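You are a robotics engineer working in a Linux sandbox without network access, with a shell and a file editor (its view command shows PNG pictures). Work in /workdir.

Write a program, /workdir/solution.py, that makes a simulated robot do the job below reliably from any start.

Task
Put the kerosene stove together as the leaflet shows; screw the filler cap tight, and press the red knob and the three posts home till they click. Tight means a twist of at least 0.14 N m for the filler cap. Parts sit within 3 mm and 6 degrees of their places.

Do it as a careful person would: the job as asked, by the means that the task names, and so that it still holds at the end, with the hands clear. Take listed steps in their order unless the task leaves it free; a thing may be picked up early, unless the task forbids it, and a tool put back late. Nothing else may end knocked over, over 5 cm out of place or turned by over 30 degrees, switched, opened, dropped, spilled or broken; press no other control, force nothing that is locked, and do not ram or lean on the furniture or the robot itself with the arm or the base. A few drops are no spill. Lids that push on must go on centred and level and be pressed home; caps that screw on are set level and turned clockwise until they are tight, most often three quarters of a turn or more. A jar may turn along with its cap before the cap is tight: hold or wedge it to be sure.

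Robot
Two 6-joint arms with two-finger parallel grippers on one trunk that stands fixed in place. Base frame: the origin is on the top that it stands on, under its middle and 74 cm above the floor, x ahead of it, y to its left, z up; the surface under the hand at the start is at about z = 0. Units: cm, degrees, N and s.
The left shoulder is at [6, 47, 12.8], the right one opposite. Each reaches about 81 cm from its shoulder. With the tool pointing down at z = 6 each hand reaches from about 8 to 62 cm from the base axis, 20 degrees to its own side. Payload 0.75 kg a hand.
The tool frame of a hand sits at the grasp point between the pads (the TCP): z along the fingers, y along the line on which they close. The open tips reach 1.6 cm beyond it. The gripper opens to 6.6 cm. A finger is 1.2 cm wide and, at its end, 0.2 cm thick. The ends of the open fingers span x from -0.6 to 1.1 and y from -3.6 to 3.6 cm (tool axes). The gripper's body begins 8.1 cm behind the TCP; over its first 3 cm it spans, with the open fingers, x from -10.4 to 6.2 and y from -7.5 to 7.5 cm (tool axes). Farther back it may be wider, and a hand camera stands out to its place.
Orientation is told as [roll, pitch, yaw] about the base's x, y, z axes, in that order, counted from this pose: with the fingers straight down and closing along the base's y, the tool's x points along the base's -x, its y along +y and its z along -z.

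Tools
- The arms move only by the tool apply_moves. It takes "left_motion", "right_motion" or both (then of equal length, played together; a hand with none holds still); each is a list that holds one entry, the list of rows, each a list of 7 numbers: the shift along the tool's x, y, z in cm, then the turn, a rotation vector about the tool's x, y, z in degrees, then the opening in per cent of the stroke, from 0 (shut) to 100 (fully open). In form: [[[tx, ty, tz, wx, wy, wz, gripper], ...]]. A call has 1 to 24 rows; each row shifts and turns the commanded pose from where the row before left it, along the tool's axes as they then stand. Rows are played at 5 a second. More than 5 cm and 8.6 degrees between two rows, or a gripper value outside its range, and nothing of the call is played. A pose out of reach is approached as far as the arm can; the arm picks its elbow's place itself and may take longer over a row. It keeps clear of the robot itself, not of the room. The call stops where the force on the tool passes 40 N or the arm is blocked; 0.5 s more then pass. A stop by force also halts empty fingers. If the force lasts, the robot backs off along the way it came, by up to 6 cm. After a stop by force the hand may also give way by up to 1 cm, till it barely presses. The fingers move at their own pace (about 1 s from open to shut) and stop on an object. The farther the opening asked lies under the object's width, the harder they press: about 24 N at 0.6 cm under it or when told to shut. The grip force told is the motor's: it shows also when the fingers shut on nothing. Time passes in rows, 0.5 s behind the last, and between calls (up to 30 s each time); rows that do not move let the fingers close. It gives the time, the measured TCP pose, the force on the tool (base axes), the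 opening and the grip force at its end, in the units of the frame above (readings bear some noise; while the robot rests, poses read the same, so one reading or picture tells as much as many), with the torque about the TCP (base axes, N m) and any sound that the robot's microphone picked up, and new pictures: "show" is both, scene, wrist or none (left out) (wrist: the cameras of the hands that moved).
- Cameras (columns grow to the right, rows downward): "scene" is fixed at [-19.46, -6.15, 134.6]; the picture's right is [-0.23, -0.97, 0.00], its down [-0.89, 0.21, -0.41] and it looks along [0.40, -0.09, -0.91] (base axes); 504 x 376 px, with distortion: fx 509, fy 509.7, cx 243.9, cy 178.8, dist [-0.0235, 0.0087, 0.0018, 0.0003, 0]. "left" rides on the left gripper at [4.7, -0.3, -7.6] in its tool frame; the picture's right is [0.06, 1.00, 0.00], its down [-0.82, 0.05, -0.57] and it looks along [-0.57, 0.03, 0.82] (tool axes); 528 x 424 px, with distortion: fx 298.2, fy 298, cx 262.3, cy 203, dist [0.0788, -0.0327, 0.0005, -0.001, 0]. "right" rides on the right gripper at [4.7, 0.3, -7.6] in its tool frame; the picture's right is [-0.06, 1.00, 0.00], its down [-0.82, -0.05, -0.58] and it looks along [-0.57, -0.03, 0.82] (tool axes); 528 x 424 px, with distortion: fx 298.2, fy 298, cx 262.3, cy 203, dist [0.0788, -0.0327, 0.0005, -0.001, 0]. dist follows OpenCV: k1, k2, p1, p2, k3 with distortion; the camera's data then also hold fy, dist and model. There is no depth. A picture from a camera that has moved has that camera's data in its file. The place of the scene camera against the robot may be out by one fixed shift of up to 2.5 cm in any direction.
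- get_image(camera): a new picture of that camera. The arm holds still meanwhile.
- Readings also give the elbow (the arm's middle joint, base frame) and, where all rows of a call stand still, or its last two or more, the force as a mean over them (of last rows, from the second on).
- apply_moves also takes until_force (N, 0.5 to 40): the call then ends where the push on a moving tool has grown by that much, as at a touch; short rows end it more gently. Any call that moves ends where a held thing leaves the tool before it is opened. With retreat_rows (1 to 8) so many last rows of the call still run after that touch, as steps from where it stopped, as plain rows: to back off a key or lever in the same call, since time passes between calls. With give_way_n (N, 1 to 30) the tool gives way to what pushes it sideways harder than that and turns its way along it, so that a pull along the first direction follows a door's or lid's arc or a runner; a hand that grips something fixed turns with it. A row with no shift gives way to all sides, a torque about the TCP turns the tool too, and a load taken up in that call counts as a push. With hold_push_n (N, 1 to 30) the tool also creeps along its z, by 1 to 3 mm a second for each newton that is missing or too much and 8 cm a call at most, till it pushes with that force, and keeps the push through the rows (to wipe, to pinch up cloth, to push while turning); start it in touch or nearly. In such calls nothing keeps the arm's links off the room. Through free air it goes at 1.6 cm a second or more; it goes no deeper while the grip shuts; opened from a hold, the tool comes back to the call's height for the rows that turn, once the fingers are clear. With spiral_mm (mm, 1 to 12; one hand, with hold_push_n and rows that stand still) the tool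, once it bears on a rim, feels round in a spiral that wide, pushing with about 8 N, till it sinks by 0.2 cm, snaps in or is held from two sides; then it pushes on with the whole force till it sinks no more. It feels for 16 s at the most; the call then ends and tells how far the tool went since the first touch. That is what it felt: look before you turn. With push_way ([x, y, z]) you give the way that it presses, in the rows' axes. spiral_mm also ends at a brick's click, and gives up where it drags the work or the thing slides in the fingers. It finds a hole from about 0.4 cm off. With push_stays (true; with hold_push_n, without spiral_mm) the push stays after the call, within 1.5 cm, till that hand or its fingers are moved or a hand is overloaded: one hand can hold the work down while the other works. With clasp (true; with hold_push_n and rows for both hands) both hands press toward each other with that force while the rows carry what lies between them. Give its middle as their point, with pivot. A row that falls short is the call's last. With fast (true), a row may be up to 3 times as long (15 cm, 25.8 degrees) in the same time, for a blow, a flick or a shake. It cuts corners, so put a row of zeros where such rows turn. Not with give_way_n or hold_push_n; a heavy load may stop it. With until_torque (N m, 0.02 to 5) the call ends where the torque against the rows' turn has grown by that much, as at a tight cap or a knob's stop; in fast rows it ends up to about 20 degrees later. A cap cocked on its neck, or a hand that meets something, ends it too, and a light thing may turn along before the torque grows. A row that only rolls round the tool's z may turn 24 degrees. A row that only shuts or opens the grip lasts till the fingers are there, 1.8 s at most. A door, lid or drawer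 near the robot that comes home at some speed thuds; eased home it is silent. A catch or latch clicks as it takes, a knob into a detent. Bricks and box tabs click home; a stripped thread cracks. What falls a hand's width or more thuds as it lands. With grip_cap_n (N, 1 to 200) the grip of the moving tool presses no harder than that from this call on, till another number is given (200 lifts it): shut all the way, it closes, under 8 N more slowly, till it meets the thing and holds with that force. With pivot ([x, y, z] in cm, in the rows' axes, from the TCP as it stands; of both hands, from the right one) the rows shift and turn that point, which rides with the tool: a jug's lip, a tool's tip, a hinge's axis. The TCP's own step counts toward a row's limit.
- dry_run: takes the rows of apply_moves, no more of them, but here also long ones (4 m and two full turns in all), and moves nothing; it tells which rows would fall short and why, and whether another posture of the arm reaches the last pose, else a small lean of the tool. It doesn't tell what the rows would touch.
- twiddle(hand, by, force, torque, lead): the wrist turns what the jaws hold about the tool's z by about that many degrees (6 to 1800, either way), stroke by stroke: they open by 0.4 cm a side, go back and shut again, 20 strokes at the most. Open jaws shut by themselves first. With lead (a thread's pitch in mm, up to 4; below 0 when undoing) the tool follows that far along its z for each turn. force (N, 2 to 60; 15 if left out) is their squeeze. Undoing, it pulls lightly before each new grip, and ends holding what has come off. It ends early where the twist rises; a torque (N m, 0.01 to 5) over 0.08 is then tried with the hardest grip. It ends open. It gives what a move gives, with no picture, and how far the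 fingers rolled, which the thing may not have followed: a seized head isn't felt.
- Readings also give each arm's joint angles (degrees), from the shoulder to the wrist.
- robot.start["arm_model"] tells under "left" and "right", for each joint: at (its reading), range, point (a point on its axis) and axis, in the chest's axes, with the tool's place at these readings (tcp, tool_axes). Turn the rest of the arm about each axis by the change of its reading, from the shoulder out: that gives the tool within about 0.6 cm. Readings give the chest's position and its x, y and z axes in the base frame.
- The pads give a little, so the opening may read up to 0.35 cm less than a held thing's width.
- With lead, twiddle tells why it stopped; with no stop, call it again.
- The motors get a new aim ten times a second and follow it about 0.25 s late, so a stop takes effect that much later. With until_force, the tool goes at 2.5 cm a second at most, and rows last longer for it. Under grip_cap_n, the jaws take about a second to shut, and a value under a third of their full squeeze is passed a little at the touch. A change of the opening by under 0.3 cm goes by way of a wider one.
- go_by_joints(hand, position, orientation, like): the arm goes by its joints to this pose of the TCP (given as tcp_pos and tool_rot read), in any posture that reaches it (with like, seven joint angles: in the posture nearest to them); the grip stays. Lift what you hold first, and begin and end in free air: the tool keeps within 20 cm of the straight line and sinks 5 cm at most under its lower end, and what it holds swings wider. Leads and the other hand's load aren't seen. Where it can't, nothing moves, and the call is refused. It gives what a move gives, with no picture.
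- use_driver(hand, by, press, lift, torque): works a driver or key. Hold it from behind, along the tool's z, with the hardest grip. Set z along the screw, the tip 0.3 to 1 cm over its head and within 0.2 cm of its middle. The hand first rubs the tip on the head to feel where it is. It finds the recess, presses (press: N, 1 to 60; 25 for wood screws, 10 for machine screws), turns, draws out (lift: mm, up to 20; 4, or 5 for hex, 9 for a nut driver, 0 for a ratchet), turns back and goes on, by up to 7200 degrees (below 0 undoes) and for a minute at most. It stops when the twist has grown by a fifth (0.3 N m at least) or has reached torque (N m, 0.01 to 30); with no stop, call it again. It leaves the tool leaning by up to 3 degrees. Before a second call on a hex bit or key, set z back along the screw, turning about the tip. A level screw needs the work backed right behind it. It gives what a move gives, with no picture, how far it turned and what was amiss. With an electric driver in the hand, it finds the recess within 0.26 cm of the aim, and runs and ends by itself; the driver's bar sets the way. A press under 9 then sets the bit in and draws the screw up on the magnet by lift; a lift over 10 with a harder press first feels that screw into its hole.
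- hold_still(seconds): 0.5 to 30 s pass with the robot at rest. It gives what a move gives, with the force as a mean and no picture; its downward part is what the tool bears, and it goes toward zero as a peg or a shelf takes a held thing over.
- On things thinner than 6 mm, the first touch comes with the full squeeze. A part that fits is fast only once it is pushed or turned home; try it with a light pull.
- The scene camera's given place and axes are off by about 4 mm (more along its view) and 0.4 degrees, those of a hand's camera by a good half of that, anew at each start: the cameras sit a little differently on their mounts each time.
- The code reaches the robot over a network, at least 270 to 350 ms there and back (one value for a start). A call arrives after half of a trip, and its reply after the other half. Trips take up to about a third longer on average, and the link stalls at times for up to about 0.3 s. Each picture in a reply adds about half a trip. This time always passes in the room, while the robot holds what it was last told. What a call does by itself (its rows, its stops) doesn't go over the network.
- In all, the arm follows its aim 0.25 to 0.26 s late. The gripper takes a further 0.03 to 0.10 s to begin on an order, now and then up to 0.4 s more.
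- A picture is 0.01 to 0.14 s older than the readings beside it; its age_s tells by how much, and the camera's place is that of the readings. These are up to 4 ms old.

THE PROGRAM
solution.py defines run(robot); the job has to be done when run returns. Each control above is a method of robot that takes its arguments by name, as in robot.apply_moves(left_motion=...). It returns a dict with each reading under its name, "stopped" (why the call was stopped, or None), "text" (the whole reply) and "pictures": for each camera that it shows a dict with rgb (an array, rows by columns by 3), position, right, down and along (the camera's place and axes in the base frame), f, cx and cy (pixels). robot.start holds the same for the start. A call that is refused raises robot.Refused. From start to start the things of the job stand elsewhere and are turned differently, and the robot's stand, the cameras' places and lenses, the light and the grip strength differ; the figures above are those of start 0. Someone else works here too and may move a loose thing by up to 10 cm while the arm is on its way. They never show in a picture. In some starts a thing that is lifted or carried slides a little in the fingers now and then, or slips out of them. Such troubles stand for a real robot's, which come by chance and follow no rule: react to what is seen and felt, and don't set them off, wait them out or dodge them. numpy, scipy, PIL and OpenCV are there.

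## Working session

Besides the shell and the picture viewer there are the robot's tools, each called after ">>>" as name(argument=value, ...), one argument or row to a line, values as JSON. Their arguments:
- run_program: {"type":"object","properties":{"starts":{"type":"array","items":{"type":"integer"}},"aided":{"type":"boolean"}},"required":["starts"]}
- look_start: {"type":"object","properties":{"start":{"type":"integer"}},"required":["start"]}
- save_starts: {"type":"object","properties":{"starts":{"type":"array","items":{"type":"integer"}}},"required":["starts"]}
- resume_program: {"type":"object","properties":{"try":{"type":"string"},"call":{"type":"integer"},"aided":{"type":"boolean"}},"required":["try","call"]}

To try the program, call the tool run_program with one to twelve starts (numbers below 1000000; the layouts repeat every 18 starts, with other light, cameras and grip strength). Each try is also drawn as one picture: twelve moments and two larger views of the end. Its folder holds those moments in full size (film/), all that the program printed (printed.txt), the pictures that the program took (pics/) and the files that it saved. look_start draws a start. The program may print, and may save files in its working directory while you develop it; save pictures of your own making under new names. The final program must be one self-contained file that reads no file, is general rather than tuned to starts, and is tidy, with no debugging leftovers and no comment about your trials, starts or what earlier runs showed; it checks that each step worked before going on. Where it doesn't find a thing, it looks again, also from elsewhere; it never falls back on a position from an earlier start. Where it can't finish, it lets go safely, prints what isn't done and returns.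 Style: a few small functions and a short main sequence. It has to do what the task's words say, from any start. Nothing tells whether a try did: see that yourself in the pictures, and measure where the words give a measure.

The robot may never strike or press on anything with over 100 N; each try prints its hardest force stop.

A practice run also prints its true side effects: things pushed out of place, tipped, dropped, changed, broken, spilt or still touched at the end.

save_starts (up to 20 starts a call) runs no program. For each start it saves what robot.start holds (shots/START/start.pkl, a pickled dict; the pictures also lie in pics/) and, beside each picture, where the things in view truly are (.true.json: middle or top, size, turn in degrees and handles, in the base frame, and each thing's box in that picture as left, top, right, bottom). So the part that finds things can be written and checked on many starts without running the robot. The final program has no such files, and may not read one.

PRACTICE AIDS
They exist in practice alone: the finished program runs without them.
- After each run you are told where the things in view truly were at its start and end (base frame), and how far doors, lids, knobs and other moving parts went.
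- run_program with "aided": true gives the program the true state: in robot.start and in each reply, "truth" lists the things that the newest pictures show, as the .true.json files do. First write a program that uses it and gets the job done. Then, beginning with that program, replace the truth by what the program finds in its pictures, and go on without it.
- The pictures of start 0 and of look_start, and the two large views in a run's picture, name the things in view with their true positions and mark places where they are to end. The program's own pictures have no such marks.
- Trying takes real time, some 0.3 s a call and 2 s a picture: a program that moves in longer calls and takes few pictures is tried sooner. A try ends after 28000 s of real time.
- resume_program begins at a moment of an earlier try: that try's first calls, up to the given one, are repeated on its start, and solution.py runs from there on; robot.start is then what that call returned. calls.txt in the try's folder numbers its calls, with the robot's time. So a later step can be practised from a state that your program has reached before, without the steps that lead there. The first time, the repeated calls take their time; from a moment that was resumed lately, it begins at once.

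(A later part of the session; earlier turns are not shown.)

View /workdir/v/a.png

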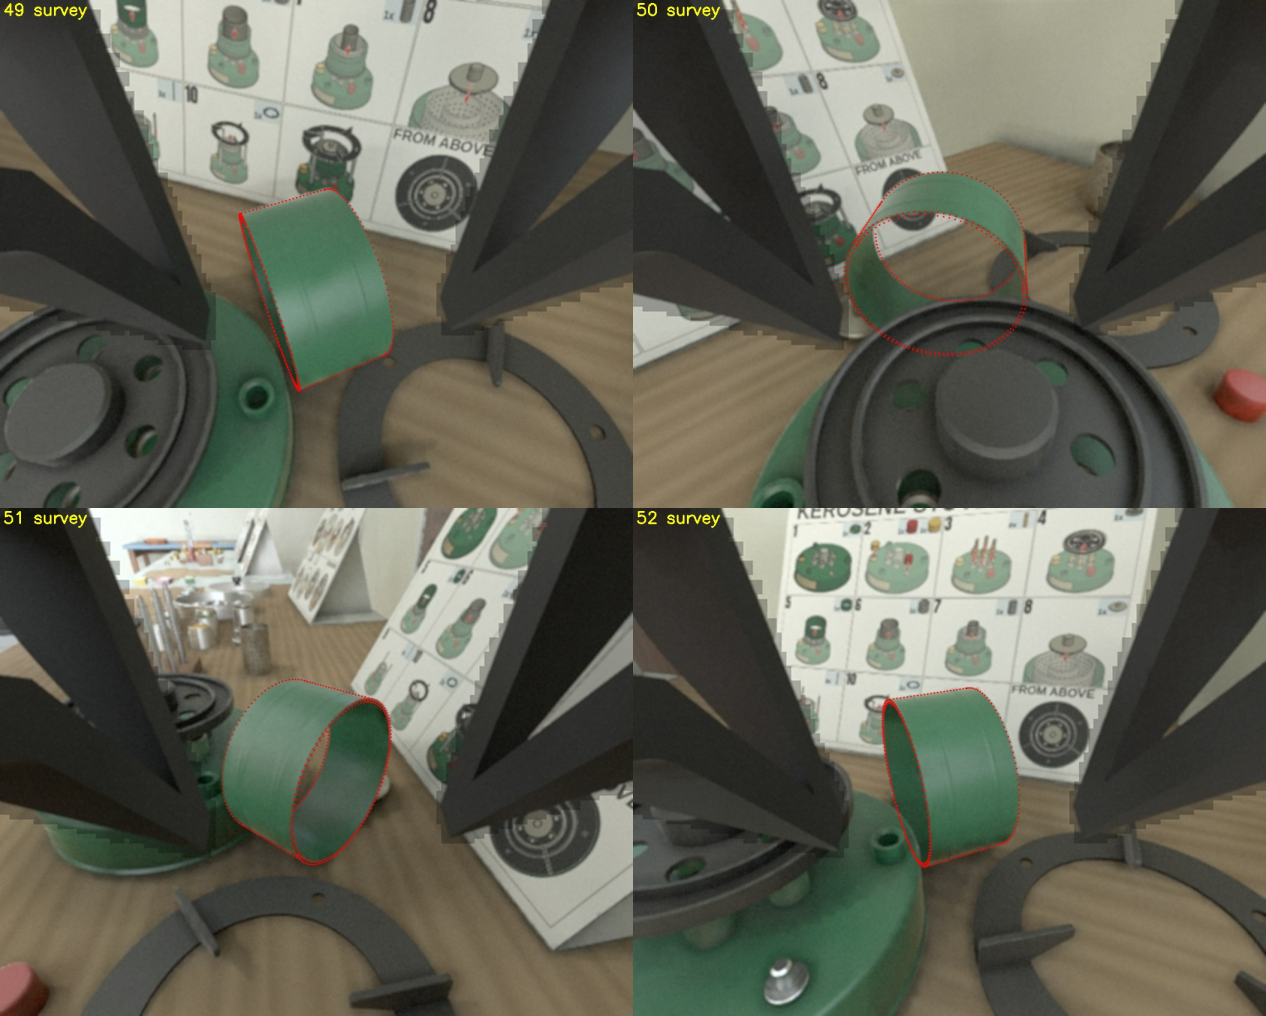

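```bash
cd /workdir && tail -42 runs/038_start8/log.txt | cut -c1-190 | head -24; grep -A70 "examined \[ 37.86" runs/038_start4/log.txt | grep -vE "view|trim" | cut -c1-170 | head -50
```

```text
[196 430] grasp shield cost 21.88 lean 24.0 heading -139.96 [ 42.64 -28.3    6.09]
[196 430] TROUBLE the shield is out of reach
[197 443]    play 1 miss [ 0.14  0.07  0.01 -0.42  0.52  0.29] cm [-0.13 -0.11 -0.11] w 6.6 F [0.6, -1.5, -2.3]
[198 445]    play 5 miss [-0.02 -0.58 -0.07  0.43  0.34 -0.42] cm [-0.18  0.05  0.25] w 6.6 F [-0.3, 0.9, -2.4]
[199 447]    play 1 miss [ 0.12 -0.12 -0.05 -0.36  0.27  0.2 ] cm [-0.05 -0.08  0.05] w 6.6 F [1.8, -1.4, -1.1]
[199 447] grasp shield cost 12.92 lean 40.0 heading 42.0 [ 42.64 -28.3    6.09]
[199 447] grasp shield cost 12.92 lean 32.0 heading 43.75 [ 42.64 -28.3    6.09]
[199 447] grasp shield cost 13.28 lean 32.0 heading -139.96 [ 42.64 -28.3    6.09]
[199 447] grasp shield cost 14.21 lean 40.0 heading 41.43 [ 42.64 -28.3    6.09]
[199 447] grasp shield cost 14.63 lean 40.0 heading -139.11 [ 42.64 -28.3    6.09]
[199 447] grasp shield cost 18.63 lean 32.0 heading 41.43 [ 42.64 -28.3    6.09]
[199 447] grasp shield cost 18.93 lean 24.0 heading 41.5 [ 42.64 -28.3    6.09]
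[199 447] grasp shield cost 19.67 lean 32.0 heading 41.31 [ 42.64 -28.3    6.09]
[199 447] grasp shield cost 19.91 lean 32.0 heading -139.96 [ 42.64 -28.3    6.09]
[199 447] grasp shield cost 20.06 lean 32.0 heading 43.75 [ 42.64 -28.3    6.09]
[199 447] grasp shield cost 21.43 lean 24.0 heading 43.75 [ 42.64 -28.3    6.09]
[199 447] grasp shield cost 21.88 lean 24.0 heading -139.96 [ 42.64 -28.3    6.09]
[199 447] grasp shield cost 9.85 lean 40.0 heading 43.75 [ 42.64 -28.3    6.09]
[199 447] grasp shield cost 12.05 lean 40.0 heading -139.96 [ 42.64 -28.3    6.09]
[199 447] TROUBLE the shield is out of reach
[200 453]    play 1 miss [ 0.06 -0.04 -0.05 -0.03  0.1   0.06] cm [-0.02  0.01  0.04] w 6.6 F [1.1, 1.0, -1.3]
[201 455]    play 5 miss [-0.07 -0.27 -0.17 -0.06  0.24 -0.02] cm [-0.05 -0.08  0.2 ] w 6.6 F [-1.5, -0.3, -1.3]
[202 457]    play 1 miss [-0.03  0.03 -0.1   0.01  0.37 -0.05] cm [-0.07 -0.04 -0.  ] w 6.6 F [-0.3, 1.0, -1.4]
[202 457] grasp shield cost 13.28 lean 32.0 heading -139.96 [ 42.64 -28.3    6.09]
[219 523] examined [ 37.86 -26.45   0.  ] (array([ 39.99, -34.03,   4.91]), 86, np.float64(0.6201791022039965), 1105)
[219 523] truth [('wide sleeve', 40.3, -34.5, 4.8, 94, 19.0)]
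[219 523] grasp wide sleeve cost 8.14 lean 8.0 heading 19.24 [ 38.79 -30.65   5.13]
[219 523] grasp wide sleeve cost 8.31 lean 0.0 heading 20.18 [ 38.79 -30.65   5.13]
[219 523] grasp wide sleeve cost 8.32 lean 16.0 heading 20.18 [ 38.79 -30.65   5.13]
[219 523] grasp wide sleeve cost 8.33 lean 8.0 heading 18.25 [ 38.79 -30.65   5.13]
[219 523] grasp wide sleeve cost 8.64 lean 24.0 heading 20.18 [ 38.79 -30.65   5.13]
[219 523] grasp wide sleeve cost 8.81 lean 24.0 heading 21.21 [ 38.79 -30.65   5.13]
[219 523] grasp wide sleeve cost 8.94 lean 0.0 heading 19.24 [ 38.79 -30.65   5.13]
[219 523] grasp wide sleeve cost 9.08 lean 32.0 heading 21.21 [ 38.79 -30.65   5.13]
[219 523] grasp wide sleeve cost 9.13 lean 8.0 heading 20.18 [ 38.79 -30.65   5.13]
[219 523] grasp wide sleeve cost 9.28 lean 32.0 heading 15.23 [ 38.79 -30.65   5.13]
[222 554]    play 32 miss [ 0.17  0.69 -0.34 -0.35  0.01  0.2 ] cm [ 0.02  0.   -0.4 ] w 6.59 F [-2.6, 1.3, 0.1]
[223 555] found 0.6 172 [-0.01 -0.11  0.02 -0.3   0.03  0.  ]
[224 558]    play 2 miss [ 0.08  0.7  -0.21 -0.33 -0.14  0.41] cm [-0.01 -0.03 -0.45] w 2.11 F [4.8, -0.7, -2.4]
[225 560]    play 3 miss [ 0.16  0.35 -0.37 -0.08  0.16  0.24] cm [ 0.07  0.05 -0.1 ] w 2.11 F [4.4, -0.7, -1.8]
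[225 560] at grip [-0.02  0.13  0.03  0.27 -0.14  0.19]
[226 562] closed 0.27 26.5 off [ 0.15  0.04  0.01  0.08  0.02 -0.07]
[227 564]    play 5 miss [ 0.    0.58 -0.58 -0.35  0.1   0.29] cm [ 0.15 -0.12 -0.24] w 0.27 F [-0.8, -0.3, -3.2]
[230 574]    play 37 miss [-0.03  0.13  0.22 -0.04 -0.2  -0.39] cm [ 0.04 -0.03 -0.22] w 0.25 F [-0.9, -0.8, -1.0]
[231 575] load 0.67 75 [-0.01  0.01 -0.15 -0.14  0.7  -0.44] kept 0.54 slid 0.67
[232 578]    play 3 miss [ 0.31 -0.17  0.16 -0.04  0.03  0.23] cm [-0.23  0.11  0.02] w 0.27 F [0.1, 0.4, 0.3]
[233 578] load 0.69 74 [ 0.01  0.01  0.01 -0.06 -0.02  0.07] kept 0.69 slid 0.69
[234 580]    play 1 miss [ 0.27 -0.17  0.09 -0.36  0.39  0.69] cm [-0.27 -0.01 -0.  ] w 0.27 F [1.1, 1.0, 0.5]
[235 581] load 0.72 74 [ 0.01  0.    0.01 -0.11 -0.08  0.17] kept 0.72 slid 0.73
[235 581] stove 0.36 80 [-0.05  0.05  0.    0.   -0.01  0.  ]
[236 584]    play 1 miss [-0.02 -0.03  0.14  0.22  0.03 -0.49] cm [-0.08  0.   -0.03] w 0.27 F [-0.7, 0.0, -1.1]
[237 585]    play 1 miss [ 0.03  0.02 -0.05 -0.07 -0.3  -0.06] cm [0.11 0.04 0.03] w 0.27 F [0.9, 0.4, -0.8]
[238 586]    play 1 miss [-0.02  0.01  0.01  0.03 -0.17 -0.11] cm [0.06 0.01 0.01] w 0.27 F [2.5, 1.5, -1.2]
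[239 587]    play 1 miss [ 0.02 -0.02  0.03 -0.01  0.12 -0.09] cm [-0.06 -0.01 -0.01] w 0.27 F [-0.2, 0.4, -1.1]
[240 589]    play 2 miss [-0.04  0.37 -0.16 -0.    0.3  -0.37] cm [ 0.  -0.  -0.2] w 0.27 F [-0.5, 0.4, 0.7]
[240 589] lower 0.15 0.0 rel [ 0.06 -0.03 -0.03 -0.18 -0.13  0.58] F [-0.5, 0.4, 0.7] w 0.27
[241 591]    play 1 miss [-0.06 -0.05  0.07  0.11  0.29 -0.12] cm [-0.11 -0.05 -0.01] w 0.91 F [-3.1, -1.1, -0.5]
[242 592]    play 2 miss [-0.07  0.44 -0.24  0.15  0.31 -0.64] cm [ 0.04  0.04 -0.18] w 0.91 F [-0.6, 0.2, -2.3]
[243 594]    play 3 miss [-0.08  0.34 -0.24  0.04  0.06 -0.24] cm [ 0.14  0.03 -0.09] w 6.59 F [0.5, -0.4, -2.0]
[245 598]    play 13 miss [ 0.1  -0.36  0.12 -0.1   0.13 -0.12] cm [-0.12 -0.1   0.12] w 6.59 F [3.5, 2.5, 1.4]
[246 599] stove 0.51 823 [ 0.06 -0.07 -0.01 -0.01  0.01  0.03]
[246 599]    burner wide sleeve 0.71 308 [-0.1  -0.07  0.05  0.06 -0.02]
[246 599]    tank [ 32.53 -17.63  -0.03] 0.33 0.01
[246 599] check 0.72 307 [ 0.09 -0.11  0.08  0.15 -0.01 -0.  ]
[246 599] truth [('wide sleeve', 32.9, -18.1, 12.5, 0, -137.0)]
[246 599] DONE wide sleeve 1
[246 599] CHECKPOINT 246 narrow sleeve
[248 605]    play 14 miss [ 0.07  0.1  -0.34  0.31  0.29 -0.02] cm [0.01 0.15 0.12] w 6.59 F [-4.0, 0.6, -2.9]
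[250 610]    play 19 miss [ 0.23 -0.16  0.6  -0.11 -0.12 -0.19] cm [-0.15  0.11 -0.18] w 6.59 F [-1.7, 3.9, -2.9]
[251 611] adjust [-0.28 -0.15 -0.14  1.02 -0.26 -0.09  0.01  0.01  0.01  1.13 -1.88  0.15] [18.43  5.  ] -25.14 rms 0.05
[253 616]    play 9 miss [-0.12 -0.06  0.4  -0.27 -0.26 -0.16] cm [ 0.13  0.1  -0.17] w 6.59 F [-1.5, 5.2, -1.5]
[254 617] adjust [-0.1  -0.27 -0.42  2.91 -0.39  0.45  0.19 -0.12  0.2   0.32 -0.21 -0.8 ] [17.77  4.95] -24.24 rms 0.24
[256 621]    play 10 miss [ 0.01  0.31  0.05  0.25 -0.19  0.19] cm [-0.08 -0.1  -0.25] w 6.59 F [0.8, -4.0, 1.3]
[257 622] adjust [-0.02 -0.4  -0.27  2.75 -0.16  0.17  0.2  -0.06  0.18  0.19 -0.34 -0.3 ] [17.73  5.13] -25.09 rms 0.45
```

```bash
cd /workdir && ls && wc -l src/*.py && cat build.py
```

```text
build.py
dev
mont.py
ov.py
pics
runs
shots
solution.py
src
src_015
src_016
src_017
src_030
src_036
start0
up.py
v
   85 src/a_geometry.py
  159 src/b_shapes.py
  174 src/c_pictures.py
  177 src/d_arm.py
  102 src/e_parts.py
  157 src/f_plan.py
  301 src/g_find.py
  208 src/h_handle.py
  298 src/i_fit.py
   62 src/z_notes.py
 1723 total
import sys,glob,re
# build.py [extra files] -> solution.py with notes;  build.py final -> clean solution.py; always writes dev/lib.py
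core=''.join(open(f).read() for f in sorted(glob.glob('/workdir/src/[a-y]_*.py')))
notes=open('/workdir/src/z_notes.py').read()
open('/workdir/dev/lib.py','w').write(core+notes)
if sys.argv[1:]==['final']:
    text=''.join(l for l in core.splitlines(True) if not re.match(r'\s*note(_\w+)?\(',l)).rstrip()+'\n'
    open('/workdir/solution.py','w').write(text)
elif sys.argv[1:]!=['lib']:
    text=core+notes+''.join(open(f).read() for f in sys.argv[1:])+'\n_main = run\ndef run(robot): note_run(_main, robot)\n'
    open('/workdir/solution.py','w').write(text)
```

```bash
cd /workdir && cat src/a_geometry.py src/b_shapes.py
```

```text
"""Puts the kerosene stove together as its leaflet shows.

Parts are found and measured by fitting their edges in the pictures. The arm first calibrates itself on the tank.
Lengths are in cm and angles in degrees; a pose is a 4 x 4 matrix in the base frame.
"""
from contextlib import suppress
from copy import copy
from dataclasses import dataclass, field
from functools import cached_property, reduce
from itertools import accumulate, product

import cv2
import numpy as np
from numpy.linalg import inv, norm
from scipy.optimize import least_squares
from scipy.spatial.transform import Rotation


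class Trouble(Exception):
    """A step did not work."""


class OutOfReach(Trouble):
    """The arm cannot take a pose."""


# ---------------------------------------------------------------- poses

DOWN = np.diag([-1.0, 1.0, -1.0, 1.0])


def pose(x=0.0, y=0.0, z=0.0, rx=0.0, ry=0.0, rz=0.0):
    """A shift and a rotation vector as a matrix."""
    T = np.eye(4)
    T[:3, :3], T[:3, 3] = cv2.Rodrigues(np.radians([rx, ry, rz], dtype=float))[0], (x, y, z)
    return T


def between(A, B):
    """The shift and the rotation vector that lead from A to B, in A's axes."""
    D = inv(A) @ B
    return np.r_[D[:3, 3], Rotation.from_matrix(D[:3, :3]).as_rotvec(degrees=True)]


def apply(T, points):
    return np.asarray(points) @ T[:3, :3].T + T[:3, 3]


def raised(T, height):
    return pose(z=height) @ T


def heading(T):
    return np.degrees(np.arctan2(T[1, 0], T[0, 0]))


def tilt(T):
    return np.degrees(np.arccos(np.clip(T[2, 2], -1, 1)))


def stands(T):
    return tilt(T) < 45


def lies(T):
    return 45 <= tilt(T) < 135


def upright(T, z=None):
    return pose(T[0, 3], T[1, 3], T[2, 3] if z is None else z, rz=heading(T))


def polar(radius, angle):
    return radius * np.cos(np.radians(angle)), radius * np.sin(np.radians(angle))


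def within(points, low, high):
    return ((points > low) & (points < high))[..., :2].all(-1)


def grid(radius, pitch):
    line = np.arange(-round(radius / pitch), round(radius / pitch) + 1) * pitch
    return np.array([(x, y, 0) for x in line for y in line])


# ---------------------------------------------------------------- shapes

@dataclass
class Shape:
    """The edges of a thing, and the surfaces that can hide them, in its own upright frame."""
    rings: list = field(default_factory=list)   # x, y, z, radius
    walls: list = field(default_factory=list)   # x, y, bottom, radius, height
    discs: list = field(default_factory=list)   # x, y, z, inner radius, outer radius
    lines: list = field(default_factory=list)   # two end points

    def __add__(self, other):
        return Shape(*(a + b for a, b in zip(vars(self).values(), vars(other).values())))

    def at(self, T):
        def moved(items):
            return [(*apply(T, item[:3]), *item[3:]) for item in items]
        return Shape(moved(self.rings), moved(self.walls), moved(self.discs), [apply(T, ends) for ends in self.lines])

    def edges(self, eye, pitch):
        """Points on the edges and outlines, with the direction of each."""
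        points, ways, lines = [], [], list(self.lines)
        for x, y, z, r in self.rings:
            a = np.linspace(0, 2 * np.pi, int(np.clip(2 * np.pi * r / pitch, 14, 110)), endpoint=False)
            points.append(np.c_[x + r * np.cos(a), y + r * np.sin(a), z + 0 * a])
            ways.append(np.c_[-np.sin(a), np.cos(a), 0 * a])
        for x, y, z, r, height in self.walls:
            toward = np.arctan2(eye[1] - y, eye[0] - x)
            aside = np.arccos(r / max(np.hypot(eye[0] - x, eye[1] - y), r))
            for a in (toward - aside, toward + aside):
                lines.append([(x + r * np.cos(a), y + r * np.sin(a), top) for top in (z, z + height)])
        for a, b in np.array(lines, float):
            n = int(np.clip(norm(b - a) / pitch, 2, 40))
            points.append(a + np.outer((np.arange(n) + 0.5) / n, b - a))
            ways.append(np.tile((b - a) / norm(b - a), (n, 1)))
        return np.vstack(points), np.vstack(ways)

    def hides(self, points, eye):
        ray = eye - points
        length, flat = norm(ray, axis=1), (ray[:, :2] ** 2).sum(1) + 1e-9
        hidden = np.zeros(len(points), bool)
        for x, y, z, r, height in self.walls:
            offset = points[:, :2] - (x, y)
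            along = (offset * ray[:, :2]).sum(1)
            square = along ** 2 - flat * ((offset ** 2).sum(1) - (r - 0.02) ** 2)
            for side in (-1, 1):
                t = (side * np.sqrt(np.maximum(square, 0)) - along) / flat
                level = points[:, 2] + t * ray[:, 2] - z
                hidden |= (square > 0) & (t * length > 0.08) & (t < 1) & (level > -0.01) & (level < height)
        for x, y, z, inner, outer in self.discs:
            t = (z - points[:, 2]) / (ray[:, 2] + 1e-9)
            r = norm(points[:, :2] + t[:, None] * ray[:, :2] - (x, y), axis=1)
            hidden |= (t * length > 0.05) & (t < 1) & (r > inner) & (r < outer)
        return hidden

    def size(self):
        """The radius and the height of an upright cylinder round it."""
        return max(np.hypot(x, y) + r for x, y, _, r in self.rings), max(ring[2] for ring in self.rings)

    def end_for_end(self):
        return pose(z=self.size()[1], rx=180)

    def on_side(self, angle):
        radius, top = self.size()
        return pose(z=radius, rz=angle) @ pose(x=-top / 2, ry=90)

    def footing(self, T):
        """The frame on the ground under the shape, in the shape's frame, where it stands, lies or is upside down."""
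        return inv(self.on_side(0)) if lies(T) else np.eye(4) if stands(T) else self.end_for_end()

    def surface(self):
        """Points over the outside, to keep clear of."""
        points = [np.linspace(a, b, 8) for a, b in self.lines]
        for x, y, z, r, height in self.walls:
            angles = np.linspace(0, 360, int(4 + 4 * r), endpoint=False)
            for level in np.arange(z + height, z - 0.01, -2.0):
                points.append(np.c_[np.transpose(polar(r, angles)) + (x, y), level + 0 * angles])
        return np.vstack(points)

    def cloud(self):
        """Points close together over the edges and the level faces."""
        faces = [(x, y, z, r) for x, y, z, inner, outer in self.discs for r in np.arange(inner, outer, 0.4)]
        return Shape(self.rings + faces, lines=self.lines).edges(None, 0.4)[0]


def rod(r, bottom, top):
    return Shape([(0, 0, bottom, r), (0, 0, top, r)], [(0, 0, bottom, r, top - bottom)],
                 [(0, 0, z, 0, r - 0.03) for z in (bottom, top)])


def pipe(r, bore, bottom, top):
    return Shape([(0, 0, bottom, r), (0, 0, top, r), (0, 0, top, bore)], [(0, 0, bottom, r, top - bottom)],
                 [(0, 0, top, bore + 0.03, r - 0.03)])


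def sleeve(r, bore, top):
    return pipe(r, bore, 0, top) + Shape([(0, 0, 0, bore)], [(0, 0, 0, bore, top)])


def socket(r, top):
    return pipe(r, 0.63, 5, top - 0.01) + Shape(discs=[(0, 0, top - 0.2, 0, r)])


def copies(shape, places):
    return sum((shape.at(place) for place in places), Shape())


def around(radius, angles, z=0.0):
    return [pose(*polar(radius, angle), z, rz=angle) for angle in angles]


WICK_ANGLES, POST_ANGLES, NECK_ANGLE, SPINDLE_ANGLE = range(30, 360, 60), (60, 180, 300), 120, 240
TANK = (Shape([(0, 0, 4.95, 9.62), (0, 0, 0.5, 9.85)], [(0, 0, 0, 9.62, 4.95)], [(0, 0, 4.9, 0, 9.6)])
        + rod(1.41, 5, 8.53)
        + copies(socket(0.95, 6.8), around(3.4, WICK_ANGLES))
        + copies(socket(0.98, 6.2), around(8.1, POST_ANGLES))
        + copies(rod(1.24, 5, 5.15) + rod(0.99, 5.15, 6.25), around(7.9, [NECK_ANGLE]))
        + copies(rod(0.8, 5, 5.38) + rod(0.28, 5.38, 6.36), around(7.9, [SPINDLE_ANGLE])))
KNOB = rod(1.29, 0.03, 1.97) + Shape([(0, 0, 0.03, 0.35)])
CAP = rod(1.385, 0.05, 1.8) + Shape([(0, 0, 0.05, 1.13)])
TUBE = rod(0.59, 0, 4.3) + rod(0.5, 4.3, 4.87) + Shape([(0, 0, 5.08, 0.3)])
POST = rod(0.6, 0.1, 12.2) + rod(0.375, 12.2, 13.15) + Shape([(0, 0, 13.35, 0.17)])
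HELD_POST = POST + Shape(5 * POST.rings[:1])    # the foot counts for more: nothing else shows how the post has swung
PLATE = (pipe(6.45, 6.15, 0, 0.7) + rod(1.89, 0.25, 2.0)
         + Shape([(0, 0, 0.6, 4.7), (0, 0, 0.6, 5.0)], discs=[(0, 0, 0.25, 0, 6.45)])
         + copies(Shape([(0, 0, 0.25, 0.73)]), around(3.4, WICK_ANGLES)))
SPREADER = Shape([(0, 0, 0.88, 2.8), (0, 0, 1.0, 2.68), (0, 0, 1.0, 0.79), (0, 0, 2.4, 0.66)],
                 [(0, 0, 1.0, 0.79, 1.2), (0, 0, 0.6, 2.78, 0.25)], [(0, 0, 1.0, 0, 2.65), (0, 0, 2.4, 0, 0.63)])
FIN = Shape(lines=[[(4.2, y, 2.35), (9.3, y, 2.35)] for y in (-0.19, 0.19)])
RING = (sleeve(9.5, 6.52, 0.3) + copies(FIN, around(0, (0, 120, 240)))
        + copies(Shape([(0, 0, 0.3, 0.46)]), around(8.1, POST_ANGLES)))
TUBE_HOLES = [pose(x, y, 0.5) for x, y in ((-4.5, -7.5), (-4.5, -2.5), (0, -2.5), (-4.5, 2.5), (0, 2.5), (-4.5, 7.5))]
POST_HOLES = [pose(5, y, 0.5) for y in (-6, 0, 6)]
CORNERS = [(-6.5, -9.5, 2.15), (7, -9.5, 2.15), (7, 9.5, 2.15), (-6.5, 9.5, 2.15)]
RACK = (Shape(lines=[[CORNERS[i - 1], CORNERS[i]] for i in range(4)])
        + copies(Shape([(0, 0, 1.65, 0.71)], discs=[(0, 0, 1.64, 0, 3)]), TUBE_HOLES + POST_HOLES))
ARM_BASE = rod(10.3, 0, 0.8) + rod(7, 0, 8) + rod(5.5, 8, 16)


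def finger_edges(width):
    corners = [(1.4, 2.61, -2.25), (0.89, 0, 1.58), (-0.16, 0, 1.58), (-1.95, 0.5, -3.25)]
    return Shape(lines=[[(x, side * (y + width / 2), z) for x, y, z in corners[i:i + 2]]
                        for side in (-1, 1) for i in range(3)])


def finger_gap(points, width):
    """About how far points in the tool frame are from the fingers."""
    x, y, back = points[..., 0], abs(points[..., 1]) - width / 2, 1.58 - points[..., 2]
    near = np.interp(back, (0, 3.8, 5.6, 6.5), (0.9, 1.4, 2.2, 2.95))
    return np.max([-back, back - 10, x - near, np.maximum(-0.16 - 0.37 * back, -3) - x,
                   0.1 * back - y, 0.83 * (y - np.minimum(0.1 + 0.68 * back, 4.2))], axis=0)


def body_gap(points, width):
    """About how far points in the tool frame are from the gripper's body and camera."""
    boxes = (((1.35, 0, -12), (4.85, max(5.5, 4.2 + width / 2), 3.9)), ((-7, 0, -11), (3.4, 3.5, 2.9)),
             ((4.7, 0, -9), (1.7, 2.2, 1.8)))
    return np.min([(abs(points - middle) - half).max(-1) for middle, half in boxes], axis=0)
```

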